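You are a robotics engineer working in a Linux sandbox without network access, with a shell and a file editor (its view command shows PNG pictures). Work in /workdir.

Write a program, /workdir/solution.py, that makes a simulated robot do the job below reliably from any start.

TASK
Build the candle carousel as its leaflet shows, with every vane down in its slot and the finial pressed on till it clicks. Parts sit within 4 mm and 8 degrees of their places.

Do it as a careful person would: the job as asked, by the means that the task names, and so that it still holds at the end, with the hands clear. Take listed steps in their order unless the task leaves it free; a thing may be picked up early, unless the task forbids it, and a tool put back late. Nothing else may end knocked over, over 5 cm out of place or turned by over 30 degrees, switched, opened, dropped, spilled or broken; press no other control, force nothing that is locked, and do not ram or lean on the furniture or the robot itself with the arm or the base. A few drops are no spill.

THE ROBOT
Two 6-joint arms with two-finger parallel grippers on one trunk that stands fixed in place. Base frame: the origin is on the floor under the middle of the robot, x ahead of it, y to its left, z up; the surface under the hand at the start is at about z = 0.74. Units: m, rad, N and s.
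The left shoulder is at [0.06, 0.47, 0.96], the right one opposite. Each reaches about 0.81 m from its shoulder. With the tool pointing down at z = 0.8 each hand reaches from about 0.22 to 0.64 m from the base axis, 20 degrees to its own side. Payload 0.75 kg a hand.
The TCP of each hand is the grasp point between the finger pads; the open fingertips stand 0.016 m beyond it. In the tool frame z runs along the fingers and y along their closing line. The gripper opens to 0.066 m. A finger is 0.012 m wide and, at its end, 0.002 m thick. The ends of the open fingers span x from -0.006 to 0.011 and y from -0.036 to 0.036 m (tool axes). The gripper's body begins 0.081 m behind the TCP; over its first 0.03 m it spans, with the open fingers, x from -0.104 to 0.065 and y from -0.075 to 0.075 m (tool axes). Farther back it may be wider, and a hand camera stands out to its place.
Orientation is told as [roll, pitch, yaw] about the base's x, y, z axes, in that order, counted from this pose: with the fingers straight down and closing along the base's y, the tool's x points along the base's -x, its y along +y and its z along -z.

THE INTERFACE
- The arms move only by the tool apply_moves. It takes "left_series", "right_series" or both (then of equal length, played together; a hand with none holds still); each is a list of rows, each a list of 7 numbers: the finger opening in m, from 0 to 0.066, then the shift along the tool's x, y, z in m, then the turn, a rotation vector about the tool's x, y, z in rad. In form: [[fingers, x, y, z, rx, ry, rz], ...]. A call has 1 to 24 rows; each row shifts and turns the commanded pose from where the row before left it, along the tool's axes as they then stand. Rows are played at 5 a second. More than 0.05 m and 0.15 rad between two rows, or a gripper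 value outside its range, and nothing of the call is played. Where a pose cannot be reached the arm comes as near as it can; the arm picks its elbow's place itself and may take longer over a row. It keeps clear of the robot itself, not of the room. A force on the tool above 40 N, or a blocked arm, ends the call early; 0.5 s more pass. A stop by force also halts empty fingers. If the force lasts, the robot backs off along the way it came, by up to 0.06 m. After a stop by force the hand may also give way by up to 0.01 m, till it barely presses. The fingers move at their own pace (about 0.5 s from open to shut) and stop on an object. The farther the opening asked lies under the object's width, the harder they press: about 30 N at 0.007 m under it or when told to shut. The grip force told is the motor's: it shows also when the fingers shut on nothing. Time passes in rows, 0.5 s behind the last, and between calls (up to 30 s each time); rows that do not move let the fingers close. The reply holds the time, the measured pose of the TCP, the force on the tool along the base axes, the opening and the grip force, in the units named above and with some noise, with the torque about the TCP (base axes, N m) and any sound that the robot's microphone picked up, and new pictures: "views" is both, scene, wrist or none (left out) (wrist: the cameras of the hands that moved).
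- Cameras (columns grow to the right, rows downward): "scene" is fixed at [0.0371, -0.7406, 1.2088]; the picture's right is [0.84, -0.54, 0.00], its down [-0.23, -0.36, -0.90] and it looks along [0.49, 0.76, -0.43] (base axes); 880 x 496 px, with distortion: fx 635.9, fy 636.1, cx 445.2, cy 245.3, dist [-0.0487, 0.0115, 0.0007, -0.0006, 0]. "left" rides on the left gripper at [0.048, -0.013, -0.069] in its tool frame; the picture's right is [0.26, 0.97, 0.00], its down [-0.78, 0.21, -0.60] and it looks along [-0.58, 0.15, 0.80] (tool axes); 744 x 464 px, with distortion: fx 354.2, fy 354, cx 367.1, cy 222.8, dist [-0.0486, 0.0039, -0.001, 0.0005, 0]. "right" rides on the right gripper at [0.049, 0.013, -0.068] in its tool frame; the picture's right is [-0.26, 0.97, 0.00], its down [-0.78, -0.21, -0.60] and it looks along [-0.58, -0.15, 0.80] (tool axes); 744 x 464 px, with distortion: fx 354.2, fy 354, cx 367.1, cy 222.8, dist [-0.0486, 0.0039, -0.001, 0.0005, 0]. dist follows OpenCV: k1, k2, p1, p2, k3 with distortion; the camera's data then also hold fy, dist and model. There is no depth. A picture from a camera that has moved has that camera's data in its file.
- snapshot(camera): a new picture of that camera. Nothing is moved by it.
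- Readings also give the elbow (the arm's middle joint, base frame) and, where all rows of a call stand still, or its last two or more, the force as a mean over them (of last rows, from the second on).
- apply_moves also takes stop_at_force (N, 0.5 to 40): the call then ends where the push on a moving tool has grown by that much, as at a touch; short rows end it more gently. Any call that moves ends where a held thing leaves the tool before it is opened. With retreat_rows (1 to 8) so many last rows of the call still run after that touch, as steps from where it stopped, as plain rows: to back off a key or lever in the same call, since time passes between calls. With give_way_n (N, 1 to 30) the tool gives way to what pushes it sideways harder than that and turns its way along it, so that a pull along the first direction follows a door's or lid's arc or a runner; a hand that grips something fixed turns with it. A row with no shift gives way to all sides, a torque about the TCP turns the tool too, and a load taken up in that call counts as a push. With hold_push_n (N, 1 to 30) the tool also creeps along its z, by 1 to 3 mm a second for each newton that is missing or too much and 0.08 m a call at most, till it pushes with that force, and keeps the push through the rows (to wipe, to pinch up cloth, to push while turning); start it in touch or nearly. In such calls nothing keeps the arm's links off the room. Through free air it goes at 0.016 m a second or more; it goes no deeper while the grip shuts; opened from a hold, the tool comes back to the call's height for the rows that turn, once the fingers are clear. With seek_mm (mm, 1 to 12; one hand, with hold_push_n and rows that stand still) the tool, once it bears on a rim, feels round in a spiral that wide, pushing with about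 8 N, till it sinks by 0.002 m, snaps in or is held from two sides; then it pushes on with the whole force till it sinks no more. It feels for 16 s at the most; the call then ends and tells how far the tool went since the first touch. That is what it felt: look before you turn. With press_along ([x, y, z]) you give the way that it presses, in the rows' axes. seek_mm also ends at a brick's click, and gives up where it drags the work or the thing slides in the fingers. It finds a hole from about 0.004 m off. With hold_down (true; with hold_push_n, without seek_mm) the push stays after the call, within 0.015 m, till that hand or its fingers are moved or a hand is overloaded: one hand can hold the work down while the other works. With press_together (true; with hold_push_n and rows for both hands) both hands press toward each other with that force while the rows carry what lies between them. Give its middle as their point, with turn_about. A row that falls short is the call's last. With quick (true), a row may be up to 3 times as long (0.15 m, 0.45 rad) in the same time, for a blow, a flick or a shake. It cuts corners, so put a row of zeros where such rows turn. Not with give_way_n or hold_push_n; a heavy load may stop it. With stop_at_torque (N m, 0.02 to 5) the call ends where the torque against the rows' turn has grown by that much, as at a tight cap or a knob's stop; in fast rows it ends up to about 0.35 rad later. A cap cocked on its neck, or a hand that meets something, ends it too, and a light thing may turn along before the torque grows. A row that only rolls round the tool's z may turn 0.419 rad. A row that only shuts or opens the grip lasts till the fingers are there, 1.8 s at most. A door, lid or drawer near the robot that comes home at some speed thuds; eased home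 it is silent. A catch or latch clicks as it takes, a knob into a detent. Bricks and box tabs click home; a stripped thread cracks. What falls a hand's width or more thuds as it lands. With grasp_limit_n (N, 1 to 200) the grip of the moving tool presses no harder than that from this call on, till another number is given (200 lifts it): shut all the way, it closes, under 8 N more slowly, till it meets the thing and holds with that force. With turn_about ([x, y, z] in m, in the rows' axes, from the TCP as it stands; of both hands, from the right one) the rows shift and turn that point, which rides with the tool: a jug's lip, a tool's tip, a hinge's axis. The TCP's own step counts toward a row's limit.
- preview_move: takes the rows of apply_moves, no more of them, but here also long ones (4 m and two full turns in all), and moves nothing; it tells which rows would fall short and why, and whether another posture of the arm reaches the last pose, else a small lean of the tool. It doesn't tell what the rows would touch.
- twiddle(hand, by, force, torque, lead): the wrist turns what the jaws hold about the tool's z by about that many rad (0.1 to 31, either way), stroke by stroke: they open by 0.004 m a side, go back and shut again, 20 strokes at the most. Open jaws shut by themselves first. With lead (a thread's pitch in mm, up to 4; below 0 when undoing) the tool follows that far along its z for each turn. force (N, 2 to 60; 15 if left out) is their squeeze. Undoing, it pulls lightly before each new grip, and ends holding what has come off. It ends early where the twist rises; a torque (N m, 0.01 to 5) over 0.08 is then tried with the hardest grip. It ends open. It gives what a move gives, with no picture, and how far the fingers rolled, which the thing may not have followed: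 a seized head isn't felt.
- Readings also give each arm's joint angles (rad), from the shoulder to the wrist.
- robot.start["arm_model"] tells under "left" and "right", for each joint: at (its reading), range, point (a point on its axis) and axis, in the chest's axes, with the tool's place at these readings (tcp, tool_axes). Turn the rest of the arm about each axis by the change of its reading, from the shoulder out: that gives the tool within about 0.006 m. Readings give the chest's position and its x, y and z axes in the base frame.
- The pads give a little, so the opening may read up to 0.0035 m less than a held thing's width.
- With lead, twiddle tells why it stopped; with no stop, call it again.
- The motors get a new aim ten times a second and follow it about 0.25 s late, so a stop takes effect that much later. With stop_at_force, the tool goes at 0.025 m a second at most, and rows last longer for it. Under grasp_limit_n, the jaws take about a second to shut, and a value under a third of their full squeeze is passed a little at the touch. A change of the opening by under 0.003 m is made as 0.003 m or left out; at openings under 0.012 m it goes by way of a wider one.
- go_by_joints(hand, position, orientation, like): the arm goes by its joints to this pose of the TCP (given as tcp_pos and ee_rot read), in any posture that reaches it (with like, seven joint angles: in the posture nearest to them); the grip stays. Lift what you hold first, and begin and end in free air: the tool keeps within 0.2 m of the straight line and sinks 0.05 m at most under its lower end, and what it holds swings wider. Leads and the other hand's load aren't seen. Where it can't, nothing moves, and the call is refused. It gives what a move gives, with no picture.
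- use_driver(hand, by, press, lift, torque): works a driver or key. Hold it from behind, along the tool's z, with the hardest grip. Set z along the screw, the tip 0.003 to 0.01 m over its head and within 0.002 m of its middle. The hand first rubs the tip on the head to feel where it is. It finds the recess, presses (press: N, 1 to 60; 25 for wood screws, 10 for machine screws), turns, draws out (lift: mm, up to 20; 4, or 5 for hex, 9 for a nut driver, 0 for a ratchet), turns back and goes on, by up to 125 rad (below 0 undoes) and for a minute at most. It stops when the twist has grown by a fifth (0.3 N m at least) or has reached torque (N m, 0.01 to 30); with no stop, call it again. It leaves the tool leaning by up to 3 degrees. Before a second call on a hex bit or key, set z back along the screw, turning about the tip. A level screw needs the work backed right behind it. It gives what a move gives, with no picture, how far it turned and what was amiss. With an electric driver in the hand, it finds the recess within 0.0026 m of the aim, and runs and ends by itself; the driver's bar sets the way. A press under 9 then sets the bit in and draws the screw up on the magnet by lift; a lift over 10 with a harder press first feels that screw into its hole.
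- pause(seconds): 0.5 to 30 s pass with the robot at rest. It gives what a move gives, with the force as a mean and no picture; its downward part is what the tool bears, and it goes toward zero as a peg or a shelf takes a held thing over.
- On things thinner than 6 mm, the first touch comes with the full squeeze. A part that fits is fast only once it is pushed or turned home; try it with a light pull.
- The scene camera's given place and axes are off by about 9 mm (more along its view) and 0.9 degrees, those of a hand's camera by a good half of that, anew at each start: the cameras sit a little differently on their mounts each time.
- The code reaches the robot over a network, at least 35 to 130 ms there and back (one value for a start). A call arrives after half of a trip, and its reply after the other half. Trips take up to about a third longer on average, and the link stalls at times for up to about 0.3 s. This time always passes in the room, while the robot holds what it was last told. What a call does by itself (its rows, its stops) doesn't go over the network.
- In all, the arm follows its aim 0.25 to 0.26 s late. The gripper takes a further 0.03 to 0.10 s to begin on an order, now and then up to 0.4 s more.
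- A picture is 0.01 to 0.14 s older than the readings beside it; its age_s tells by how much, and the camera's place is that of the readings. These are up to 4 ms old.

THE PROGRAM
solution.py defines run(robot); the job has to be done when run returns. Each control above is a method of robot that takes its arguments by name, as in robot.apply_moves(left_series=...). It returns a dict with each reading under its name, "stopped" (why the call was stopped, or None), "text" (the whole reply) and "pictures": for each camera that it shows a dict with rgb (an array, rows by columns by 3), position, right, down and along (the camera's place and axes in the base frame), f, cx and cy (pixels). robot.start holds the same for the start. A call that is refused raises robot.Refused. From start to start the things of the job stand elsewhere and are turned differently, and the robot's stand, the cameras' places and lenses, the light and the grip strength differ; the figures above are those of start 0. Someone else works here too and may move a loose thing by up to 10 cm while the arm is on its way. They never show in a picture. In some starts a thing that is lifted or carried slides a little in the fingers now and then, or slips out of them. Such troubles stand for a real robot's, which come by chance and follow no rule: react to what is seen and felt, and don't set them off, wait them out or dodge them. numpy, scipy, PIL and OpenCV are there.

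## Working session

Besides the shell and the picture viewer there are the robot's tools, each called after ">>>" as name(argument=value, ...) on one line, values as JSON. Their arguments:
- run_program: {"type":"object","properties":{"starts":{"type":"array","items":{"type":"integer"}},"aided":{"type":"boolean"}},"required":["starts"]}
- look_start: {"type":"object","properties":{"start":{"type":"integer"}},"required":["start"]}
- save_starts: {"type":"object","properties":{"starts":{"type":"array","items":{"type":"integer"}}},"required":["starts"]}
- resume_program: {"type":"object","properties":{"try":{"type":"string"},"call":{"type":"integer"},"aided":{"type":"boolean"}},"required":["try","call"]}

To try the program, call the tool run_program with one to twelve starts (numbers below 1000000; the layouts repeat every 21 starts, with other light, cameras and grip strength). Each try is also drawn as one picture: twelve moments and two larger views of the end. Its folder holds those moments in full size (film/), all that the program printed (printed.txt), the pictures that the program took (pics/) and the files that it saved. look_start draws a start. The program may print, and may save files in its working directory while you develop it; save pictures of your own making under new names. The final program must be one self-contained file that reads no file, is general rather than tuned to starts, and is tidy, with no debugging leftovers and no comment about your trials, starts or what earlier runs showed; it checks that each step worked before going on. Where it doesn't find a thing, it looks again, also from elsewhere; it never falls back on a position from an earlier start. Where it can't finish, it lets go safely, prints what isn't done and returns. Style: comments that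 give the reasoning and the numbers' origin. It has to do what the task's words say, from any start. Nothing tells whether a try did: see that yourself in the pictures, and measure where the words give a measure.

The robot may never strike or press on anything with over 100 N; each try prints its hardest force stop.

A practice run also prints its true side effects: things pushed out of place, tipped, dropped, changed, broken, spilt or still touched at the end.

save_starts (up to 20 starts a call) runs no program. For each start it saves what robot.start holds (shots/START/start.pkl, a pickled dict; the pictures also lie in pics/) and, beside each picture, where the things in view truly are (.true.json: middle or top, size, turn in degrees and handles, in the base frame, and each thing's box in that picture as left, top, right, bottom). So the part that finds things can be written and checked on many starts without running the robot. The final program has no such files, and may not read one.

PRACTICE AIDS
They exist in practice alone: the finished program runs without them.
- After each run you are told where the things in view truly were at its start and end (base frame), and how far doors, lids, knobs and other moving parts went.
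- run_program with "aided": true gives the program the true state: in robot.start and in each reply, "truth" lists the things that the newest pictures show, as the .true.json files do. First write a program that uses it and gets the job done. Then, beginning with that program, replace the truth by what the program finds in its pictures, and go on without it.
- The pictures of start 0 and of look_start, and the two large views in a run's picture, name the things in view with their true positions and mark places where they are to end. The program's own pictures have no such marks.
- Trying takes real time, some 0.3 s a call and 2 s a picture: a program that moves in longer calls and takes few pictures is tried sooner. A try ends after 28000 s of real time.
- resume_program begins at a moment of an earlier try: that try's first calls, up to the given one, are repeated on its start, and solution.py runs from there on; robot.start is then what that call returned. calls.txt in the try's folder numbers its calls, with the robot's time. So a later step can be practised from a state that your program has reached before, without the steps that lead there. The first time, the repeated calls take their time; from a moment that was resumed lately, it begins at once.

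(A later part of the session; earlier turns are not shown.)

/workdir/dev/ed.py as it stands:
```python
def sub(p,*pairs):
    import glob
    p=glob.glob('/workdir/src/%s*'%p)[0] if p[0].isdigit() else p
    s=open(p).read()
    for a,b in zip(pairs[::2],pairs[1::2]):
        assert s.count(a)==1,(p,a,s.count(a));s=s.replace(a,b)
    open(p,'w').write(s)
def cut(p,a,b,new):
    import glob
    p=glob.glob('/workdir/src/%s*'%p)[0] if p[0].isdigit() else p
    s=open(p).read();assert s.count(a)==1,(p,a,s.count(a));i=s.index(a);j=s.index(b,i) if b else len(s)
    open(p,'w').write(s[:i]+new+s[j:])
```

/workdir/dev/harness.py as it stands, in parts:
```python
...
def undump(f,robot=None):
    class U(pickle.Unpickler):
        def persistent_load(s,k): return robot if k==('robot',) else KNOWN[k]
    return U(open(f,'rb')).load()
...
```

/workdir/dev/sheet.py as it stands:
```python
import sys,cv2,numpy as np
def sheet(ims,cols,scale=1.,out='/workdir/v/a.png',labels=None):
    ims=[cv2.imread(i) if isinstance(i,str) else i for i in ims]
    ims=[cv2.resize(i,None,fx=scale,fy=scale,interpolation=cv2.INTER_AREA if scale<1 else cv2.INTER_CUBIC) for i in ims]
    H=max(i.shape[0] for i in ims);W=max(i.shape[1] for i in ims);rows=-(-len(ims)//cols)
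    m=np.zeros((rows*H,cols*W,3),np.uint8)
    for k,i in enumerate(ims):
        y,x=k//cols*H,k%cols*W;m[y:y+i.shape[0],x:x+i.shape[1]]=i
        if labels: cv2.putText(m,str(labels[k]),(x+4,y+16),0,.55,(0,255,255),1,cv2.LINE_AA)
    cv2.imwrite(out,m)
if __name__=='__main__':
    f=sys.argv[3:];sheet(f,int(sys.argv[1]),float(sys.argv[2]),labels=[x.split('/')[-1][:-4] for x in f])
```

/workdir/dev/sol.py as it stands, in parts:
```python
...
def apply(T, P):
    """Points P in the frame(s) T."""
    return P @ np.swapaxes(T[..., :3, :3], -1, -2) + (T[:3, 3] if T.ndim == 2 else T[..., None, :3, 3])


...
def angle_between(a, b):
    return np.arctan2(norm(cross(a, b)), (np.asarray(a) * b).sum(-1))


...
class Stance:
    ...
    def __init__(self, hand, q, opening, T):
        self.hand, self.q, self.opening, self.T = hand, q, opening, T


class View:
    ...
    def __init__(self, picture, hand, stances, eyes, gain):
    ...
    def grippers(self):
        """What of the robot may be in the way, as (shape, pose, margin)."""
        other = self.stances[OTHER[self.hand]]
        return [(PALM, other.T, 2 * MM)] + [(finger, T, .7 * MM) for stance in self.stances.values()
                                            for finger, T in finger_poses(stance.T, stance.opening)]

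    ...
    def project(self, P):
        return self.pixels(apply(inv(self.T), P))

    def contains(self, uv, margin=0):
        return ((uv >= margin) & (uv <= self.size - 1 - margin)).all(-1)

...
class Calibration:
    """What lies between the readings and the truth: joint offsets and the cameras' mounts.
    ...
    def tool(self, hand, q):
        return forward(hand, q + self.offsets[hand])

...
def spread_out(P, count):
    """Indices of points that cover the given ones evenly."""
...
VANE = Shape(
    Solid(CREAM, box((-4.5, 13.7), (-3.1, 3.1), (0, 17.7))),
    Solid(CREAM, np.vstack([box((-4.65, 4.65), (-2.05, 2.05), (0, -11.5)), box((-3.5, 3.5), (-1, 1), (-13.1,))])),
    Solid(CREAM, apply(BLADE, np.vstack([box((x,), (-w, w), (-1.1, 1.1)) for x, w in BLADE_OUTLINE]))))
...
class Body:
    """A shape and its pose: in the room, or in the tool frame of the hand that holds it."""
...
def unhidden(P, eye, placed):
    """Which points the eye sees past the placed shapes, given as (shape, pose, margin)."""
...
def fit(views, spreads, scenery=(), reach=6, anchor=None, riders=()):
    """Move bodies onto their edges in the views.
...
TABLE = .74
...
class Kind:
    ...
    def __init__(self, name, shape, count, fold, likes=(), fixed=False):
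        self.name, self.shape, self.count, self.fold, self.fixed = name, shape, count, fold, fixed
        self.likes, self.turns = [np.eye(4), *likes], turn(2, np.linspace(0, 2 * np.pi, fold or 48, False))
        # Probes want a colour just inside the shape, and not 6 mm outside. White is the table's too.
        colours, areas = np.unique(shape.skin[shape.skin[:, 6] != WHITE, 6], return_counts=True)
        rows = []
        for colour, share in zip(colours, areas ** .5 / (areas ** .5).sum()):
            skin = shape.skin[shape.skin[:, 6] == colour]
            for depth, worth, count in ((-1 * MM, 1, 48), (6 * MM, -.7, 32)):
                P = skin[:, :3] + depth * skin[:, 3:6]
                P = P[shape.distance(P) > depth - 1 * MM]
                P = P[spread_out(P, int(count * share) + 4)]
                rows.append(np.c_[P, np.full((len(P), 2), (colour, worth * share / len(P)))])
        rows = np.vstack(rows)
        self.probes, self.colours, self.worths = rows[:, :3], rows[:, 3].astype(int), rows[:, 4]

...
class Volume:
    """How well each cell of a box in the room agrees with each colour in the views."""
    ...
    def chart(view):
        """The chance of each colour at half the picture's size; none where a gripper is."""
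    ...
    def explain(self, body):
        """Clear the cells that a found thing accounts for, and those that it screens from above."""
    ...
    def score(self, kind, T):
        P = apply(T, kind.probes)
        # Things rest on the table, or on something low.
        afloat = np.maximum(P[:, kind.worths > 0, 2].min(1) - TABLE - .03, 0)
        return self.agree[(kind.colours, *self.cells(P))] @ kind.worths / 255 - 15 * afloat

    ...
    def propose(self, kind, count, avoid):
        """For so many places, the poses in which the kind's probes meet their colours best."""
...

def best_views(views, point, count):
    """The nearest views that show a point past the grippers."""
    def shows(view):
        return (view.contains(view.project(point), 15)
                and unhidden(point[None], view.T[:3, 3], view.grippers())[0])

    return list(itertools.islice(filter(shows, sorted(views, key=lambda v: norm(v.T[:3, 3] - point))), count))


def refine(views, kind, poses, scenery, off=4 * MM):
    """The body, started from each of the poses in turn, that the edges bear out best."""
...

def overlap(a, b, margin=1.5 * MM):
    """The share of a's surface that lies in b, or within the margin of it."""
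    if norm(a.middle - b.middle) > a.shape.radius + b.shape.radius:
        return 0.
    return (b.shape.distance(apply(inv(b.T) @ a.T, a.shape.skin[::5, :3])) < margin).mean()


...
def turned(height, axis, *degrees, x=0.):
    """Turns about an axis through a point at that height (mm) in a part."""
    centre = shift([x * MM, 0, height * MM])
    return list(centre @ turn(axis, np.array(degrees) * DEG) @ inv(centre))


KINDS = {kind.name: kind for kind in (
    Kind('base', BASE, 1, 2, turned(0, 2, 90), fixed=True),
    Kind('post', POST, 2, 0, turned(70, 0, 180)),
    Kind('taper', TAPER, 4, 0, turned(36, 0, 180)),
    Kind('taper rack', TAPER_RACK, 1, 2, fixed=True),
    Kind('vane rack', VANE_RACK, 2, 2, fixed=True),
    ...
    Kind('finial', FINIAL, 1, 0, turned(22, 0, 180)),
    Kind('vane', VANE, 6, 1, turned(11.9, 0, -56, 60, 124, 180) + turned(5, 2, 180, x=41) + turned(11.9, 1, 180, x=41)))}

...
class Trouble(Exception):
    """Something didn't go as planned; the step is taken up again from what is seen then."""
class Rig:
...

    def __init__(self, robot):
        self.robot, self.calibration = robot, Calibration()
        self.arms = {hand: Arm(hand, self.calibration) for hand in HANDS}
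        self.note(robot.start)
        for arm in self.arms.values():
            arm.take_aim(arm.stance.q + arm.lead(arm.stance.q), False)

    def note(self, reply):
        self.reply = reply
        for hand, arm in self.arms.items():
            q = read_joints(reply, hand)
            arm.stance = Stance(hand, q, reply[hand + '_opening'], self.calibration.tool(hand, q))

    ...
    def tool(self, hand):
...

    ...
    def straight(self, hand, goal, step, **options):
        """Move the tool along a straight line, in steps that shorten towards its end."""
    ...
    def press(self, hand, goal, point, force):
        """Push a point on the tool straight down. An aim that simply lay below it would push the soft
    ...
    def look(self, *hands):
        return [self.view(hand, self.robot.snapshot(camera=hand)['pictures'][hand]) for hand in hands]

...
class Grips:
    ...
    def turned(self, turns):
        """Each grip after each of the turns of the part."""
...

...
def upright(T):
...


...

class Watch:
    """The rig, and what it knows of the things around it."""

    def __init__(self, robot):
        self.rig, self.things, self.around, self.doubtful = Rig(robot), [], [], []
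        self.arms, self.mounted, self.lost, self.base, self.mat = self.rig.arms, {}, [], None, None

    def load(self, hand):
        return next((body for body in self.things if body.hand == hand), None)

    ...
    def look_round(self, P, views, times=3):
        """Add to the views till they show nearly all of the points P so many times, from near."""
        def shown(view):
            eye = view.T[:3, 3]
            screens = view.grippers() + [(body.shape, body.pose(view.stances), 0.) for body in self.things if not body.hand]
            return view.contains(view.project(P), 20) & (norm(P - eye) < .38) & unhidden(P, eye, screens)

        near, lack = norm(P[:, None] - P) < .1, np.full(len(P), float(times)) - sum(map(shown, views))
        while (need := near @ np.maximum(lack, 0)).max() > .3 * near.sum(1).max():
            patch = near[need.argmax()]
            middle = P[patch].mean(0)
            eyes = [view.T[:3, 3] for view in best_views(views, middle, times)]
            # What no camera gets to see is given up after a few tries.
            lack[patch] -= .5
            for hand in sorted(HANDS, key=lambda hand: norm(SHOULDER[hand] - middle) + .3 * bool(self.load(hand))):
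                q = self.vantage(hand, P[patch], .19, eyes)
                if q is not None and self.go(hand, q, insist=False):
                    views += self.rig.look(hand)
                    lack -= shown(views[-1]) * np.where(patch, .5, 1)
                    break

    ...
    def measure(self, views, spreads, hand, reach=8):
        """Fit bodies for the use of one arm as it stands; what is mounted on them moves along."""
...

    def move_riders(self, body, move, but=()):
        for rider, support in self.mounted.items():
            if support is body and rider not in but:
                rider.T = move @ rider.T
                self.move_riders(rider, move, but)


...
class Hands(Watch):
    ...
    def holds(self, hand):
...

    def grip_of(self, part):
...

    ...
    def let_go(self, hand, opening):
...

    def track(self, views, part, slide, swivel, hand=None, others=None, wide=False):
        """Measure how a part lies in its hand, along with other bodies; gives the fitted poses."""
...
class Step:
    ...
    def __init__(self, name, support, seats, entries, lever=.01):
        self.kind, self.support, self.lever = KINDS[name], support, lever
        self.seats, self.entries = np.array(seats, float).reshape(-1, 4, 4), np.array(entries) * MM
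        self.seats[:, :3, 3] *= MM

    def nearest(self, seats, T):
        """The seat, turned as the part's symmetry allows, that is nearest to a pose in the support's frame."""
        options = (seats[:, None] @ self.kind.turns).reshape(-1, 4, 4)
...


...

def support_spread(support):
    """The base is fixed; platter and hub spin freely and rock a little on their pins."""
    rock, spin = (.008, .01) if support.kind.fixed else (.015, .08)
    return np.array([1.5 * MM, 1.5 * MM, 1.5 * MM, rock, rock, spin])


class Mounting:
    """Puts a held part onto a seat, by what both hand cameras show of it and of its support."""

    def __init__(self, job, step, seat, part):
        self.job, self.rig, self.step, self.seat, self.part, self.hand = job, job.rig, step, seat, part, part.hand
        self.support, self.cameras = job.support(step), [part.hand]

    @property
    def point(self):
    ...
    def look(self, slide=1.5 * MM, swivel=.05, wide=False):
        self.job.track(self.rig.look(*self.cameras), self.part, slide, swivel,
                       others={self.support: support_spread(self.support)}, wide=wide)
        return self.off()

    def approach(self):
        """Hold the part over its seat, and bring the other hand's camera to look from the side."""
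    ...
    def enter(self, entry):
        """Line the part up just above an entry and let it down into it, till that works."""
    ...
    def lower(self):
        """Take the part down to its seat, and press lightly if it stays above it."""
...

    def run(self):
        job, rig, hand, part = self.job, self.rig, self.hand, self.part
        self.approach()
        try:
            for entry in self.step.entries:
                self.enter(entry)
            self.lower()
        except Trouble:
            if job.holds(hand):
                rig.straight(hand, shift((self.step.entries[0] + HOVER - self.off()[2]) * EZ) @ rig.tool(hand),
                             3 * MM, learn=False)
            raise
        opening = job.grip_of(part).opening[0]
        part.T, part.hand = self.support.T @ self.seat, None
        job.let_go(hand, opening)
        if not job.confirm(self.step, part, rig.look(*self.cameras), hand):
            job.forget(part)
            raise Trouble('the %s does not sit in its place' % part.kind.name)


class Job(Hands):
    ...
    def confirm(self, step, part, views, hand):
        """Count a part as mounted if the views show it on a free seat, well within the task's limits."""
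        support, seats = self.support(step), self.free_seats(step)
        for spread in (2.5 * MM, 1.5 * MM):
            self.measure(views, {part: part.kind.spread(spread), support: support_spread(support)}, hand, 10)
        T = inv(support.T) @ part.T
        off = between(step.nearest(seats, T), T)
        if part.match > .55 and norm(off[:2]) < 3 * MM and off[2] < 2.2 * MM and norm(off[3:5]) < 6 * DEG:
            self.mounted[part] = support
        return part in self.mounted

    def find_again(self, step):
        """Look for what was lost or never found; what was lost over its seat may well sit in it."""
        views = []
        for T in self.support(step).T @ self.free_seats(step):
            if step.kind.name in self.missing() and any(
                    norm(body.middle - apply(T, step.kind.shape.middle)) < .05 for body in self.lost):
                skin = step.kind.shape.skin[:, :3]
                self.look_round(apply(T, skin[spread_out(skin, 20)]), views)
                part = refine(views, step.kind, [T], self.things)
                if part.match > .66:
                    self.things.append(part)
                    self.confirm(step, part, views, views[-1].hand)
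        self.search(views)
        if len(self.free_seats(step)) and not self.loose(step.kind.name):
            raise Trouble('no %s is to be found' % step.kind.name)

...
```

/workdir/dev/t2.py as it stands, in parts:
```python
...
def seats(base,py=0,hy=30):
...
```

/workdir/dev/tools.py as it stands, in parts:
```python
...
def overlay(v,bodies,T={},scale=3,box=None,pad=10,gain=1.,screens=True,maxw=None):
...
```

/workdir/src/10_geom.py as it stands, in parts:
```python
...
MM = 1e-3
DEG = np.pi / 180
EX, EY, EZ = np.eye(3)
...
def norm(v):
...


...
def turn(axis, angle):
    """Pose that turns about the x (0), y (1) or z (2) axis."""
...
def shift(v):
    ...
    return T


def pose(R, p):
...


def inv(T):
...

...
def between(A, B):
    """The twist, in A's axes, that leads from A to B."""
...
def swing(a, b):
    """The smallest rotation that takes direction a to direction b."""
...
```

```bash
cd /workdir && cat > /tmp/e1.py <<'EOF'
from ed import sub,cut
sub('60',
"""    def __init__(self, robot):
        self.robot, self.calibration = robot, Calibration()
""","""    def __init__(self, robot):
        self.robot, self.calibration, self.snaps = robot, Calibration(), 0
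""",
"""    def note(self, reply):
        self.reply = reply
""","""    def listen(self, reply):
        self.snaps += any(word in str(reply.get('heard')) for word in ('snap', 'click'))
        return reply

    def note(self, reply):
        self.reply = self.listen(reply)
""",
"""self.robot.snapshot(camera=hand)['pictures'][hand])""","""self.listen(self.robot.snapshot(camera=hand))['pictures'][hand])""")
sub('85',
"""    def move_riders(self, body, move, but=()):
""","""    def relocate(self, support, views, hand):
        \"\"\"Find the platter or the hub again when it may have spun farther than one fit follows.\"\"\"
        riders = [rider for rider, below in self.mounted.items() if below is support and rider.kind.name != 'hub']
        others, start = [body for body in self.things if body not in riders], support.T

        def fitted(angle):
            self.place(support, start @ turn(2, angle))
            self.measure(views, {support: 2 * support_spread(support)}, hand, 12)
            return np.mean([body.merit for body in [support] + riders * (support.kind.name == 'platter')]), support.T

        def shown(T):
            vanes = [Body(rider.shape, T @ inv(support.T) @ rider.T) for rider in riders]
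            fit(views, {vane: KINDS['vane'].spread(1 * MM) for vane in vanes}, others, 6, self.arms[hand].stance)
            share = sum(vane.match * vane.points for vane in vanes) / (sum(vane.points for vane in vanes) + 80)
            return share - .04 * norm(between(start, T)[3:])

        if support.match < .75:
            self.place(support, max(map(fitted, np.arange(0, 360 / support.kind.fold, 15) * DEG), key=lambda fit: fit[0])[1])
        # The hub's six sides look alike; the vanes in it tell them apart.
        if support.kind.name == 'hub' and riders:
            self.place(support, max(support.T @ support.kind.turns, key=shown))

    def place(self, body, T):
        self.move_riders(body, T @ inv(body.T))
        body.T = T

    def move_riders(self, body, move, but=()):
""",
"""class Watch:
""","""def support_spread(support):
    \"\"\"The base is fixed; platter and hub spin freely and rock a little on their pins.\"\"\"
    rock, spin = (.008, .01) if support.kind.fixed else (.015, .08)
    return np.array([1.5 * MM, 1.5 * MM, 1.5 * MM, rock, rock, spin])


class Watch:
""")
cut('90',"def support_spread(support):","class Mounting:","")
sub('90',
"""        self.job.track(self.rig.look(*self.cameras), self.part, slide, swivel,
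                       others={self.support: support_spread(self.support)}, wide=wide)
        return self.off()
""","""        job, support, views, known = self.job, self.support, self.rig.look(*self.cameras), self.support.T
        others = {support: support_spread(support)}
        job.track(views, self.part, slide, swivel, others=others, wide=wide)
        if not support.kind.fixed and (wide or support.match < .6):
            job.relocate(support, views, self.hand)
            job.track(views, self.part, slide, swivel, others=others)
        if support.match < .45:
            job.place(support, known)
            raise Trouble('the %s is not to be seen clearly' % support.kind.name)
        return self.off()
""",
"""    def run(self):
        job, rig, hand, part = self.job, self.rig, self.hand, self.part
        self.approach()
        try:
            for entry in self.step.entries:
                self.enter(entry)
            self.lower()
        except Trouble:
            if job.holds(hand):
                rig.straight(hand, shift((self.step.entries[0] + HOVER - self.off()[2]) * EZ) @ rig.tool(hand),
                             3 * MM, learn=False)
            raise
        opening = job.grip_of(part).opening[0]
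        part.T, part.hand = self.support.T @ self.seat, None
        job.let_go(hand, opening)
""","""    def press_home(self, snaps):
        \"\"\"Press the part on, a little harder each time, till it is heard to snap. The shaft would give
        way to any side, so the hand keeps over the place where it stood before.\"\"\"
        rig, hand, seat = self.rig, self.hand, upright(self.support.T @ self.seat)
        for force in (2, 5, 8, 12, 16, 21, 26, 31):
            if rig.snaps == snaps:
                rig.press(hand, shift(self.off()[2] * EZ) @ seat @ inv(self.part.T), self.point, force)
                self.look()
        rig.press(hand, rig.tool(hand), self.point, 0)
        if rig.snaps == snaps and self.off()[2] > self.step.within:
            raise Trouble('the %s does not click' % self.part.kind.name)

    def run(self):
        job, rig, hand, part, support = self.job, self.rig, self.hand, self.part, self.support
        self.approach()
        untouched, snaps = support.T, rig.snaps
        try:
            for entry in self.step.entries:
                self.enter(entry)
            self.press_home(snaps) if self.step.clicks else self.lower()
        except Trouble:
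            if job.holds(hand) and rig.snaps == snaps:
                rig.straight(hand, shift((self.step.entries[0] + HOVER - self.off()[2]) * EZ) @ rig.tool(hand),
                             3 * MM, learn=False)
            if not job.holds(hand) or rig.snaps == snaps:
                raise
        finally:
            # The tower rights itself once nothing pushes it; only its spin stays.
            job.place(support, pose(swing(support.T[:3, 2], untouched[:3, 2]) @ support.T[:3, :3], untouched[:3, 3]))
        opening = job.grip_of(part).opening[0]
        part.T, part.hand = support.T @ self.seat, None
        job.let_go(hand, opening)
""",
"""        self.seats[:, :3, 3] *= MM
""","""        self.seats[:, :3, 3] *= MM
        # Before it clicks, the finial stands 2 mm above its seat.
        self.clicks, self.within = name == 'finial', (1 if name == 'finial' else 2.2) * MM
""",
"""        for spread in (2.5 * MM, 1.5 * MM):
            self.measure(views, {part: part.kind.spread(spread), support: support_spread(support)}, hand, 10)
        T = inv(support.T) @ part.T
        off = between(step.nearest(seats, T), T)
        if part.match > .55 and norm(off[:2]) < 3 * MM and off[2] < 2.2 * MM and norm(off[3:5]) < 6 * DEG:
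""","""        T = inv(support.T) @ part.T
        self.measure(views, {support: support_spread(support)}, hand, 10)
        if not support.kind.fixed and support.match < .75:
            self.relocate(support, views, hand)
        part.T = support.T @ T
        for spread in (2.5 * MM, 1.5 * MM):
            self.measure(views, {part: part.kind.spread(spread), support: support_spread(support)}, hand, 10)
        T = inv(support.T) @ part.T
        off = between(step.nearest(seats, T), T)
        if part.match > .55 and norm(off[:2]) < 3 * MM and off[2] < step.within and norm(off[3:5]) < 6 * DEG:
""")
EOF
./py /tmp/e1.py; grep -n "def swing" -A12 src/10_geom.py; sed -n 1,40p src/10_geom.py
```

```text
106:def swing(a, b):
107-    """The smallest rotation that takes direction a to direction b."""
108-    axis = cross(a, b)
109-    if norm(axis) < 1e-9:
110-        axis = 1e-9 * cross(a, EX if abs(a[0]) < .9 else EY)
111-    return rotation(unit(axis) * np.arctan2(norm(axis), np.dot(a, b)))
112-
113-
114-def angle_between(a, b):
115-    return np.arctan2(norm(cross(a, b)), (np.asarray(a) * b).sum(-1))
116-
117-
118-def heading(v):
"""Builds the candle carousel in the order of its leaflet."""
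import itertools
from functools import cached_property

import cv2
import numpy as np
from scipy import ndimage
from scipy.sparse import csgraph
from scipy.spatial import ConvexHull, cKDTree
from scipy.spatial.transform import Rotation

cv2.setNumThreads(1)
MM = 1e-3
DEG = np.pi / 180
EX, EY, EZ = np.eye(3)


# ---------------------------------------------------------------------------------------------
# Poses (4 x 4 matrices; most helpers also take stacks of them)
# ---------------------------------------------------------------------------------------------

def norm(v):
    return np.sqrt((np.asarray(v) ** 2).sum(-1))


def unit(v):
    return np.asarray(v) / np.maximum(norm(v), 1e-12)[..., None]


def cross(a, b):
    a, b = np.asarray(a), np.asarray(b)
    return np.stack([a[..., 1] * b[..., 2] - a[..., 2] * b[..., 1],
                     a[..., 2] * b[..., 0] - a[..., 0] * b[..., 2],
                     a[..., 0] * b[..., 1] - a[..., 1] * b[..., 0]], -1)


def wrap(angle, period=2 * np.pi):
    return (angle + period / 2) % period - period / 2
```

```bash
cd /workdir && cat > /tmp/a.py <<'EOF'
import pickle,json,glob,numpy as np
np.set_printoptions(precision=2,suppress=True)
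for s in range(21):
    f=glob.glob('/workdir/shots/%d/pics/*scene*.true.json'%s)
    T=json.load(open(f[0]))
    if s==0: print(str(T)[:900])
EOF
./py /tmp/a.py; ls shots/0 shots/0/pics; ls runs/008_start0; sed -n 1,40p dev/findall.py
```

```text
{'time_s': 0.0, 'things': [{'name': 'carousel platter', 'centre': [0.608, -0.32, 0.83], 'size': [0.108, 0.108, 0.165], 'yaw': -90.0, 'tilt': 0, 'foot_top_z': [0.748, 0.913], 'box': [596, 229, 685, 376]}, {'name': 'wooden tree', 'centre': [0.75, -0.226, 0.75], 'size': [0.026, 0.026, 0.056], 'yaw': 83.0, 'tilt': 106, 'foot_top_z': [0.727, 0.773], 'box': [639, 279, 669, 297]}, {'name': 'wooden tree', 'centre': [0.708, -0.189, 0.768], 'size': [0.026, 0.026, 0.056], 'yaw': 179.0, 'tilt': 0, 'foot_top_z': [0.74, 0.796], 'box': [609, 257, 628, 293]}, {'name': 'wooden tree', 'centre': [0.617, -0.223, 0.776], 'size': [0.026, 0.026, 0.056], 'yaw': -132.0, 'tilt': 0, 'foot_top_z': [0.748, 0.804], 'box': [581, 277, 601, 317]}, {'name': 'turned post', 'centre': [0.428, -0.19, 0.818], 'size': [0.024, 0.024, 0.14], 'yaw': -90.0, 'tilt': 0, 'foot_top_z': [0.748, 0.888], 'box': [453, 243, 473, 349]}, {'n
shots/0:
pics
start.pkl

shots/0/pics:
000_left.json
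000_left.png
000_left.true.json
000_right.json
000_right.png
000_right.true.json
000_scene.json
000_scene.png
000_scene.true.json
bodies.pkl
cal.pkl
calls.txt
film.png
found.pkl
printed.txt
servo.pkl
solution.py
survey.pkl
from tools import *
import time
N={'carousel platter':'platter','wooden tree':'tree','turned post':'post','cross beam':'beam','small taper':'taper','rotor hub':'hub','rotor vane':'vane','base':'base'}
verbose='v' in sys.argv
for s in map(int,[a for a in sys.argv[1:] if a!='v']):
    cal,V,tr=loadcal(f'008_start{s}');B=pickle.load(open(f'runs/008_start{s}/bodies.pkl','rb'))
    t0=t=time.time();vol=Volume(V,(.18,-.52,.731),(.82,.52,.9));known=[];line='%d vol %.0f'%(s,time.time()-t)
    for name,k in KINDS.items():
        t=time.time();vol.debug='';F=find(vol,V,k,k.count,known) if name!='taper rack' else None
        if F is None:
            p=np.array([b.T[:3,3] for b in known if b.kind.name=='taper']);d=np.linalg.svd(p-p.mean(0))[2][0]
            F=[refine(V,k,[shift([*p.mean(0)[:2],known[0].T[2,3]])@turn(2,heading(d)+np.pi/2)],known,2*MM)];vol.explain(F[0])
        known+=F
        miss=[t for t in tr if N.get(t['name'])==name and min([99]+[norm(apply(f.T,k.shape.middle)-t['centre'])*1e3 for f in F])>8]
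        line+=' %.2f'%min([f.match for f in F]+[1])
        if verbose or miss or len(F)<k.count: print('  ',s,'%-10s %.1f'%(name,time.time()-t),len(F),'miss',len(miss),vol.debug)
    print(line,'t',round(time.time()-t0),flush=True)
    pickle.dump([(b.kind.name,b.T,b.match) for b in known],open(f'runs/008_start{s}/found.pkl','wb'))
```

```bash
cd /workdir && cat > /tmp/e1.py <<'EOF'
from ed import sub,cut
sub('90',"""            if job.holds(hand) and rig.snaps == snaps:
                rig.straight(hand, shift((self.step.entries[0] + HOVER - self.off()[2]) * EZ) @ rig.tool(hand),
                             3 * MM, learn=False)
            if not job.holds(hand) or rig.snaps == snaps:
                raise
""","""            # What has snapped on is let go where it is; a pull would lift the hub with it.
            if rig.snaps == snaps:
                if job.holds(hand):
                    rise = self.step.entries[0] + HOVER - self.off()[2]
                    rig.straight(hand, shift(rise * EZ) @ rig.tool(hand), 3 * MM, learn=False)
                raise
""")
EOF
./py /tmp/e1.py; cat > /tmp/a.py <<'EOF'
import pickle,json,glob,numpy as np
for s in range(21):
    seen={}
    for f in glob.glob('/workdir/shots/%d/pics/*.true.json'%s):
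        for t in json.load(open(f))['things']: seen[tuple(t['centre'])]=t
    o=[]
    for t in seen.values():
        c=t['centre'];r=min(np.hypot(c[0]-.06,c[1]-y) for y in(.47,-.47))
        if t.get('tilt',0)>3 or r>.68: o.append('%s(%d,%d,%d)t%d r%d'%(t['name'].split()[-1][:4],*(np.array(c)*1e3),t.get('tilt',-1),r*1e3))
    print(s,len(seen),' '.join(o))
EOF
./py /tmp/a.py
```

```text
0 16 tree(750,-226,750)t106 r731 tree(708,-189,768)t0 r706 vane(414,285,758)t83 r399 vane(367,197,758)t29 r410 vane(618,255,759)t90 r597 vane(482,163,761)t31 r521
1 16 tree(621,47,755)t82 r702 hub(361,-247,762)t14 r374 vane(239,222,758)t86 r305 vane(296,427,758)t83 r239 vane(373,453,758)t83 r313
2 16 tree(657,-69,768)t0 r719 vane(448,345,759)t26 r407 vane(324,241,759)t86 r349 vane(430,230,761)t28 r441 vane(586,339,758)t83 r542
3 16 tree(650,-28,768)t0 r737 vane(275,213,759)t90 r335 vane(412,218,758)t83 r432 vane(383,360,758)t83 r341 vane(523,365,758)t83 r474
4 16 tree(626,-82,776)t0 r686 vane(398,317,758)t83 r371 vane(619,357,750)t49 r570 vane(429,212,761)t28 r450 vane(479,367,757)t12 r431
5 16 tree(615,177,757)t70 r627 vane(358,329,758)t83 r329 vane(243,348,761)t35 r219 vane(278,244,759)t90 r314 vane(476,383,758)t83 r425
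6 16 tree(600,44,768)t0 r687 tree(614,-5,768)t0 r723 vane(278,404,761)t31 r227 vane(330,233,758)t83 r359 vane(558,345,760)t96 r513
7 16 tree(652,49,768)t0 r726 hub(628,-344,762)t16 r581 vane(345,337,759)t86 r314 vane(511,281,759)t88 r489
8 16 tree(627,-93,776)t0 r680 tree(683,74,751)t98 r738 hub(383,-350,761)t12 r344 vane(353,353,759)t90 r315 vane(384,243,758)t83 r395 vane(286,193,756)t35 r357 vane(485,355,758)t83 r440
9 16 vane(286,334,761)t31 r263 vane(262,203,752)t51 r334 vane(390,200,758)t83 r426 vane(630,200,758)t83 r630
10 16 tree(627,80,757)t71 r688 vane(311,334,758)t79 r285 vane(328,295,758)t83 r320
11 16 vane(337,166,758)t83 r411 vane(300,74,759)t88 r463 vane(567,127,758)t83 r612
12 16 tree(648,88,768)t0 r701 tree(670,-44,755)t79 r744 vane(368,441,758)t83 r309 vane(328,291,754)t28 r322 vane(568,456,758)t83 r508
13 16 tree(625,-68,776)t0 r693 vane(361,402,758)t83 r308 vane(265,116,750)t34 r409 vane(602,348,758)t83 r555
14 16 tree(626,-66,757)t71 r695 vane(239,373,755)t64 r203 vane(403,289,760)t26 r387 vane(570,272,750)t45 r547
15 16 tree(636,-104,776)t0 r682 tree(631,98,776)t0 r681 vane(290,310,762)t35 r280 vane(395,286,759)t90 r382 vane(579,245,758)t83 r565
16 16 vane(423,333,761)t31 r387 vane(288,277,758)t27 r298 vane(605,371,752)t37 r553
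17 16 vane(298,88,757)t48 r450 vane(463,126,759)t30 r529
18 16 tree(658,-52,768)t0 r729 hub(360,-356,760)t11 r320 vane(291,274,758)t31 r302 vane(549,422,751)t149 r491
19 16 vane(410,451,758)t83 r350 vane(367,363,758)t30 r325
20 16 tree(628,60,776)t0 r700 vane(339,312,757)t12 r320 vane(313,134,758)t83 r420 vane(526,312,758)t83 r492
```

```bash
cd /workdir && cat > /tmp/a.py <<'EOF'
from harness import *
def rests(shape):
    P=shape.corners;H=ConvexHull(P)
    com=shape.skin[:,:3].mean(0)
    out=[]
    eq=np.unique(H.equations.round(5),axis=0)
    for e in eq:
        n=e[:3];h=-(com@n+e[3]);foot=com+h*n
        inside=(H.equations[:,:3]@foot+H.equations[:,3]).max()<.05*MM
        out.append((inside,h*1e3,np.arccos(-n[2])/DEG,n))
    for o in sorted(out,key=lambda o:o[1]):
        if o[0]: print('%.1f tilt %.0f'%o[1:3],(o[3]*100).round())
    print(len(out),com*1e3)
rests(VANE)
EOF
./py /tmp/a.py; sed -n '/^class Shape/,/def distance/p' src/30_shape.py; sed -n 1,30p dev/tools.py | cut -c1-220
```

```text
6.2 tilt 150 [  7. -50.  86.]
6.2 tilt 152 [  7. -47.  88.]
6.2 tilt 148 [  7. -52.  85.]
6.2 tilt 154 [  7. -44.  90.]
10.2 tilt 40 [ 21.  61. -76.]
10.9 tilt 85 [-15.  98.  -9.]
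11.0 tilt 65 [ -0.  91. -42.]
11.0 tilt 90 [-18. -98.   0.]
45.4 tilt 90 [-100.    0.    1.]
42 [40.9 -0.  10. ]
class Shape:
    """A rigid thing made of pieces. These are given in millimetres, and kept in metres."""

    def __init__(self, *pieces, feelers=256):
        def gather(name, width, lengths):
            rows = np.vstack([np.zeros((0, width))] + [r for p in pieces for r in getattr(p, name)])
            rows[:, :lengths] *= MM
            return rows

        self.edges, self.limbs, self.skin = gather('edges', 13, 3), gather('limbs', 7, 4), gather('skin', 7, 3)
        self.hulls = hulls = [h * MM for p in pieces for h in p.hulls]
        self.corners, self.feelers = np.vstack(hulls), feelers
        self.planes = np.tile([0, 0, 0, -1.], (len(hulls), MOST_PLANES, 1))
        for planes, corners in zip(self.planes, hulls):
            found = distinct(ConvexHull(corners / MM).equations) * [1, 1, 1, MM]
            planes[:len(found)] = found
        self.centres = np.array([(h.min(0) + h.max(0)) / 2 for h in hulls])
        self.radii = np.array([norm(h - c).max() for h, c in zip(hulls, self.centres)])
        self.middle = (self.corners.min(0) + self.corners.max(0)) / 2
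        self.radius = norm(self.corners - self.middle).max()
        # What lies inside another piece is no part of the surface.
        self.edges = self.edges[self.distance(self.edges[:, :3]) > -.2 * MM]
        self.skin = self.skin[self.distance(self.skin[:, :3] + .4 * MM * self.skin[:, 3:6]) > 0]

    @cached_property
    def bunches(self):
        """So many `feelers` spread over the surface, in bunches of 16, with their bounding balls."""
        P = np.vstack([self.corners, self.edges[:, :3], self.skin[:, :3]])
        corners = np.unique(self.corners, axis=0)[:self.feelers // 4 * (not len(self.limbs))]
        P = np.vstack([corners, P[spread_out(P, self.feelers - len(corners))]])
        P = np.resize(P, (1, self.feelers, 3))
        while P.shape[1] > 16:
            P = np.array([B[np.argsort(B[:, np.ptp(B, axis=0).argmax()])] for B in P]).reshape(2 * len(P), -1, 3)
        centres = (P.min(1) + P.max(1)) / 2
        return P, centres, norm(P - centres[:, None]).max(1)

    def distance(self, P):
import sys,pickle;sys.path.insert(0,'/workdir/dev')
from sol import *
from sheet import sheet
np.set_printoptions(precision=2,suppress=True,linewidth=200)
def loadcal(run):
    r=pickle.load(open(f'/workdir/runs/{run}/cal.pkl','rb'));g={h:np.ones(3) for h in HANDS}
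    for v in r[1]:
        own=mat_gain(v.rgb);v.gain=g[v.hand]=g[v.hand] if own is None else own
    return r
def rectify(v,o,ex,ey,xr,yr,s=8,gridmm=5,gain=1.):
    """picture on the plane o + x ex + y ey (mm), y up"""
    xs=np.arange(xr[0]*s,xr[1]*s)/s;ys=np.arange(yr[1]*s,yr[0]*s,-1)/s
    P=o+xs[None,:,None]*MM*ex+ys[:,None,None]*MM*ey
    uv=v.project(P.reshape(-1,3)).reshape(len(ys),len(xs),2).astype(np.float32)
    im=cv2.remap(v.rgb,uv[...,0],uv[...,1],cv2.INTER_CUBIC)[...,::-1].copy()
    if gain!=1: im=np.clip(255*(im/255.)**(1/gain),0,255).astype(np.uint8)
    for x in range(int(np.ceil(xr[0]/gridmm))*gridmm,xr[1],gridmm):
        for y in range(int(np.ceil(yr[0]/gridmm))*gridmm,yr[1],gridmm):
            c=(int((x-xr[0])*s),int((yr[1]-y)*s));cv2.circle(im,c,2 if x%(2*gridmm)==0 and y%(2*gridmm)==0 else 1,(255,255,0) if x and y else (255,0,255),-1)
        if x%(2*gridmm)==0: cv2.putText(im,str(x),(int((x-xr[0])*s)-8,len(ys)-4),0,.4,(255,0,255),1)
    for y in range(int(np.ceil(yr[0]/gridmm))*gridmm,yr[1],gridmm):
        if y%(2*gridmm)==0: cv2.putText(im,str(y),(0,int((yr[1]-y)*s)+4),0,.4,(255,0,255),1)
    return im
def side(v,o,xr,yr,s=8,axis=EZ,**k):
    o=np.array(o,float);return rectify(v,o,unit(cross(o-v.T[:3,3],axis)),axis,xr,yr,s,**k)
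def triang(vs,uvs):
    A=0;b=0
    for v,uv in zip(vs,uvs):
        d=v.rays([uv])[0];M=np.eye(3)-np.outer(d,d);A=A+M;b=b+M@v.T[:3,3]
    p=np.linalg.solve(A,b);return p,np.array([norm(v.project(p[None])[0]-uv) for v,uv in zip(vs,uvs)])
```

```bash
cd /workdir && cat > /tmp/a.py <<'EOF'
from harness import *
from tools import overlay,sheet
views,things,P,least=undump('runs/021_start2/d_0853.pkl');kind=KINDS['vane'];p=np.array([.657,.253,.749])
vol=Volume(views,(.55,.15,TABLE-.009),(.78,.36,.9))
for b in things:
    if not b.hand: vol.explain(b)
ims=[]
for poses in vol.propose(kind,2,[b for b in things if b.kind is kind]):
    m=apply(poses[0],kind.shape.middle)
    if norm(m-p)>.04: continue
    print([('%.2f'%vol.score(kind,T[None])[0],(T[2,:3]*100).round(),(T[:3,0]*100).round()) for T in poses])
    b=refine(views,kind,poses,things);print(b.middle*1e3,b.T[2,:3],b.match)
    for v in best_views(views,p,12)[::2]:
        c=np.clip(v.project(p).astype(int),(150,120),(594,344))
        ims.append(overlay(v,[Body(VANE,poses[0])],{},1.5,box=[c[0]-150,c[1]-110,c[0]+150,c[1]+110],gain=1))
sheet(ims,3)
EOF
./py /tmp/a.py
```

```text
[('0.36', array([ -3.,  83., -55.]), array([ 11., -99.,  -3.])), ('0.32', array([ -2., -85.,  53.]), array([   5., -100.,   -2.])), ('0.31', array([ -1.,  65., -76.]), array([ 15., -99.,  -1.])), ('0.27', array([-15.,  98.,  12.]), array([  7., -99., -15.]))]
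[657.06 250.02 749.29] [ 0.01  0.68 -0.73] 0.20423166742919077
```

View /workdir/v/a.png

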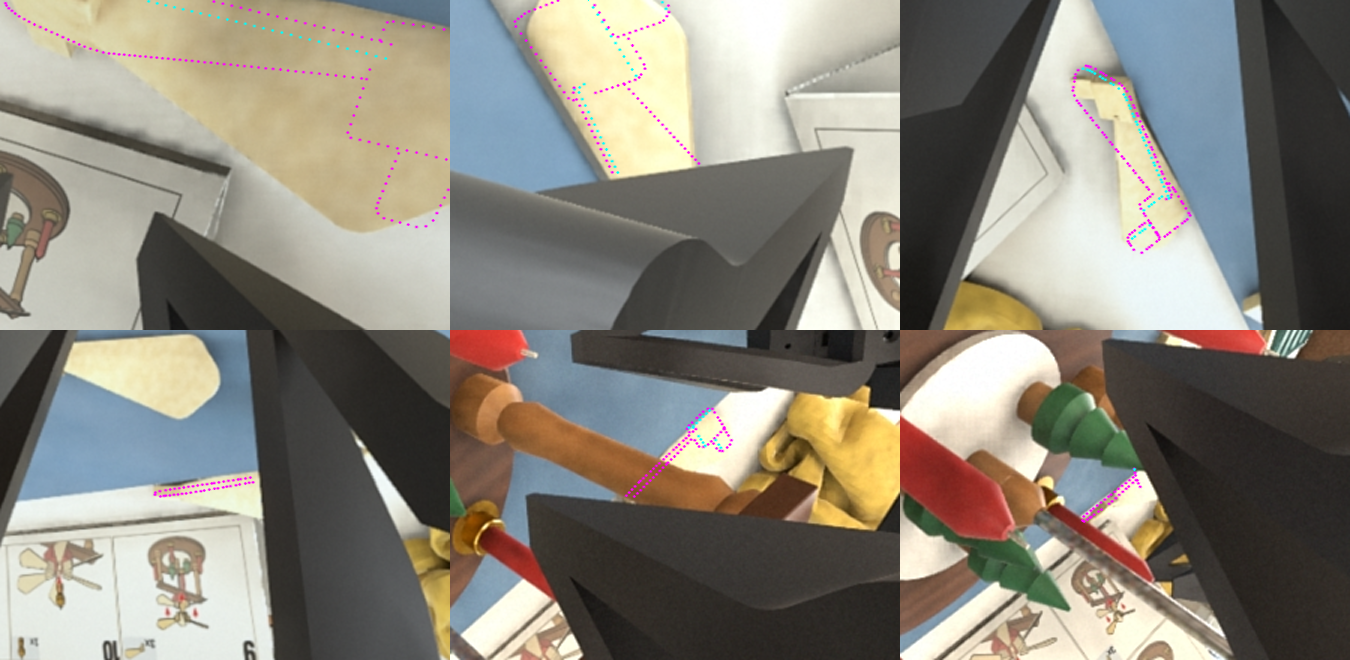

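```bash
cd /workdir && cat > /tmp/e1.py <<'EOF'
from ed import sub,cut
cut('55',"def best_views(","def overlap(",'''def best_views(views, P, count, scenery=()):
    """The views that show most of the points P, best from about 0.2 m and from different sides."""
    point, rated = P.mean(0), {}
    for view in sorted((v for v in views if v.contains(v.project(P), 4).any()), key=lambda v: norm(v.T[:3, 3] - point))[:24]:
        eye, far = view.T[:3, 3], norm(view.T[:3, 3] - point) / .2
        screens = view.grippers() + [(body.shape, body.pose(view.stances), -3 * MM) for body in scenery]
        shown = (view.contains(view.project(P), 4) & unhidden(P, eye, screens)).mean()
        if shown > .25:
            rated[view] = shown ** 2 * min(far, far ** -1.5)
    chosen = []
    while rated and len(chosen) < count:
        chosen.append(max(rated, key=rated.get))
        del rated[chosen[-1]]
        for view in rated:
            rated[view] *= min(.4 + angle_between(view.T[:3, 3] - point, chosen[-1].T[:3, 3] - point), 1)
    return chosen


def refine(views, kind, poses, scenery, off=4 * MM):
    """The body, started from each of the poses in turn, that the edges bear out best."""
    near = best_views(views, apply(poses[0], kind.marks), 6, scenery)

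    def settled(T, views=near, rounds=3):
        body = Body(kind.shape, T, kind=kind)
        for _ in range(rounds * (len(views) > 1)):
            before = body.match
            fit(views, {body: kind.spread(off)}, scenery, reach=8)
            if body.match < max(.3, before + .04):
                break
        if apply(body.T, kind.shape.corners)[:, 2].min() < TABLE - 6 * MM:
            body.match, body.merit = body.match / 2, body.merit / 2
        return body

    def merit(body):
        return body.merit

    best = max(map(settled, poses), key=merit)
    for _ in range(2):
        if .12 < best.match < .8:
            start, known = best.T if best.match > .45 else poses[0], best
            rough = sorted((settled(start @ like, near[:3], 1) for like in kind.likes[1:]), key=merit)
            best = max([best] + [settled(body.T) for body in rough[-3:]], key=merit)
            if best.merit < known.merit + .08:
                break
    return best


''')
sub('55',"""        # Probes want a colour""","""        self.marks = shape.skin[spread_out(shape.skin[:, :3], 20), :3]
        # Probes want a colour""")
sub('56',"""turned(11.9, 0, -56, 60, 124, 180) + turned(5, 2, 180, x=41) + turned(11.9, 1, 180, x=41)))}""","""VANE_LIKES))}""",
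"""KINDS = {""","""# A vane may lie rolled any way round its blade, and with either end first.
VANE_LIKES = [flip @ roll for flip in turned(11.9, 2, 0, 180, x=41) for roll in turned(11.9, 0, *range(0, 360, 30))][1:]
KINDS = {""")
sub('85',"best_views(views, middle, times)","best_views(views, P[patch], times)")
sub('90',"""                skin = step.kind.shape.skin[:, :3]
                self.look_round(apply(T, skin[spread_out(skin, 20)]), views)
""","""                self.look_round(apply(T, step.kind.marks), views)
""")
EOF
./py /tmp/e1.py; sed -i 's/best_views(views,p,12)\[::2\]/best_views(views,apply(poses[0],kind.marks),6,things)/; s/\[Body(VANE,poses\[0\])\]/[b]/' /tmp/a.py; time ./py /tmp/a.py; sed -i "s/d_0853/d_1041/" /tmp/a.py;  ./py /tmp/a.py;  sed -i "s/d_1041/d_0692/" /tmp/a.py;  ./py /tmp/a.py; ./py dev/findall.py 0 1 2 3 4 5 > /tmp/o1 & sleep 3; OMP_NUM_THREADS=1 PYTHONPATH=dev python dev/findall.py 6 7 8 9 10 11; wait; cat /tmp/o1
```

```text
[('0.36', array([ -3.,  83., -55.]), array([ 11., -99.,  -3.])), ('0.35', array([ -5.,  76., -64.]), array([ 12., -99.,  -5.])), ('0.33', array([ -5., -85.,  52.]), array([   2., -100.,   -5.])), ('0.31', array([ -4., -80.,  60.]), array([ 12., -99.,  -4.]))]
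[657.19 250.16 747.36] [-0.01  0.78 -0.62] 0.118359975076866
[('0.27', array([  2., -86.,  51.]), array([  -6., -100.,    2.])), ('0.26', array([  3., -81.,  58.]), array([  -3., -100.,    3.])), ('0.26', array([  3.,  82., -57.]), array([   2., -100.,    3.])), ('0.25', array([  0.,  73., -68.]), array([   4., -100.,    0.]))]
[657.97 254.31 747.81] [ 0.04 -0.94  0.34] 0.826657226611298
[('0.22', array([  7.,  76., -65.]), array([-13., -99.,   7.])), ('0.21', array([  7., -80.,  59.]), array([-11., -99.,   7.])), ('0.21', array([  6., -76.,  65.]), array([-11., -99.,   6.])), ('0.21', array([  5.,  80., -60.]), array([  -6., -100.,    5.]))]
[645.37 255.28 754.6 ] [ 0.1   0.82 -0.56] 0.4402357953622521
real	0m6.567s
user	0m6.077s
sys	0m0.398s
Traceback (most recent call last):
  File "/workdir/dev/findall.py", line 1, in <module>
    from tools import *
  File "/workdir/dev/tools.py", line 2, in <module>
    from sol import *
  File "/workdir/dev/sol.py", line 5, in <module>
    import cv2
ModuleNotFoundError: No module named 'cv2'
Traceback (most recent call last):
  File "/workdir/dev/findall.py", line 9, in <module>
    t=time.time();vol.debug='';F=find(vol,V,k,k.count,known) if name!='taper rack' else None
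                                 ~~~~^^^^^^^^^^^^^^^^^^^^^^^
TypeError: find() missing 1 required positional argument: 'least'
```

```bash
cd /workdir && cat > /tmp/a.py <<'EOF'
from harness import *
from tools import overlay,sheet
kind=KINDS['vane'];p=np.array([.657,.253,.749])
def prop(n):
    views,things,P,least=undump('runs/021_start2/d_%04d.pkl'%n)
    vol=Volume(views,(.55,.15,TABLE-.009),(.78,.36,.9))
    for b in things:
        if not b.hand: vol.explain(b)
    return views,things,vol,[ps for ps in vol.propose(kind,2,[b for b in things if b.kind is kind]) if norm(apply(ps[0],kind.shape.middle)-p)<.04][0]
views,things,vol,poses=prop(1041);true=refine(views,kind,poses,things);print(true.match,true.T[:3]*100)
for n in (692,853):
    views,things,vol,poses=prop(n);near=best_views(views,apply(poses[0],kind.marks),6,things)
    b=Body(VANE,true.T);fit(near,{b:kind.spread(4*MM)},things,8);print(n,'from true',b.match,b.points,'vol',vol.score(kind,true.T[None]),[int(norm(v.T[:3,3]-p)*1e3) for v in near])
    r=[]
    for like in kind.likes:
        T=poses[0]@like;d=norm(apply(T,kind.marks)-apply(true.T,kind.marks));b=Body(VANE,T);fit(near[:3],{b:kind.spread(4*MM)},things,8)
        r.append((d.mean()*1e3,b.merit,b.match,norm(apply(b.T,kind.marks)-apply(true.T,kind.marks)).mean()*1e3))
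    r=np.array(r);np.set_printoptions(precision=2);print(r[np.argsort(r[:,0])[:4]],r[np.argsort(-r[:,1])[:3]])
ims=[]
for v in near:
    c=np.clip(v.project(p).astype(int),(150,120),(594,344))
    ims.append(np.hstack([overlay(v,[true],{},1,box=[c[0]-150,c[1]-110,c[0]+150,c[1]+110],gain=1),cv2.resize(Volume.chart(v)[...,CREAM],None,fx=2,fy=2)[c[1]-110:c[1]+110,c[0]-150:c[0]+150,None].repeat(3,2)]))
sheet(ims,2)
EOF
./py /tmp/a.py; cat src/15_colour.py | cut -c1-200
```

```text
0.826657226611298 [[ 15.5  -33.38 -92.98  65.55]
 [ 98.7    9.37  13.09  21.33]
 [  4.34 -93.8   34.4   74.46]]
692 from true 0.6865371241414692 249.0 vol [0.16] [253, 474, 616, 462, 417, 442]
[[11.96  1.05  0.38  5.44]
 [12.03  1.03  0.35  9.29]
 [12.49  1.09  0.41  4.4 ]
 [13.63  0.95  0.32 12.2 ]] [[20.8   1.12  0.43 18.5 ]
 [20.14  1.09  0.41 17.66]
 [12.49  1.09  0.41  4.4 ]]
853 from true 0.787736907693055 664.0 vol [0.31] [167, 290, 350, 253, 110, 341]
[[13.    0.84  0.17 10.85]
 [13.75  0.9   0.21 10.24]
 [14.15  0.84  0.18 12.77]
 [15.7   0.88  0.19 14.57]] [[53.29  0.93  0.22 53.48]
 [52.64  0.92  0.22 52.3 ]
 [54.12  0.92  0.21 54.04]]
# ---------------------------------------------------------------------------------------------
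# Colours
# ---------------------------------------------------------------------------------------------

COLOURS = BLACK, RED, ORANGE, GREEN, CREAM, BRASS, WALNUT, WHITE, STEEL, BLUE = range(10)
MAT_RGB = np.array([90., 108, 123])
# Mean and spread of each material's tone, measured in pictures in which the mat has MAT_RGB.
TONES = np.array([
    [3.65, .05, .06, .40, .06, .07], [4.30, .88, .10, .40, .24, .10], [4.55, .33, .43, .28, .06, .09],
    [4.20, -.42, .36, .25, .13, .10], [5.08, .10, .27, .18, .045, .06], [4.45, .28, .95, .45, .10, .28],
    [4.32, .29, .20, .22, .055, .055], [5.24, .04, .08, .14, .03, .03], [4.60, .08, .07, .28, .06, .06],
    [4.68, -.17, -.12, .20, .04, .03]])


def tone(rgb):
    """Brightness, red over green and green over blue, all as logarithms."""
    r, g, b = np.moveaxis(np.log(rgb + np.float32(7)), -1, 0)
    return np.stack([(r + g + b) / 3, r - g, g - b], -1)


def colour_table():
    """The chance (0 to 255) of each material for 64 steps of red, green and blue."""
    tones = tone(np.stack(grid(*[np.arange(1.5, 256, 4, np.float32)] * 3), -1))
    fit = np.stack([(1 + (((tones - t[:3]) / t[3:]) ** 2).sum(1) / 8) ** -5.5 / t[3:].prod() ** .5 for t in TONES], -1)
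    return (255 * fit / (fit.sum(1, keepdims=True) + .02)).astype(np.uint8)


COLOUR_TABLE = colour_table()


def colour_index(rgb):
    steps = rgb.astype(np.int32) >> 2
    return steps[..., 0] << 12 | steps[..., 1] << 6 | steps[..., 2]


def likeness(rgb, colour):
    return COLOUR_TABLE[colour_index(rgb), colour] / 255


def mat_gain(rgb):
    """Factors that undo a picture's exposure and colour cast; None if it shows too little mat."""
    pixels = rgb[::4, ::4].reshape(-1, 3)
    bright, red, green = tone(pixels).T
    pixels = pixels[(abs(bright - 4.9) < .4) & (abs(red + .17) < .14) & (abs(green + .12) < .09)]
    return MAT_RGB / np.median(pixels, 0) if len(pixels) > 600 else None
```

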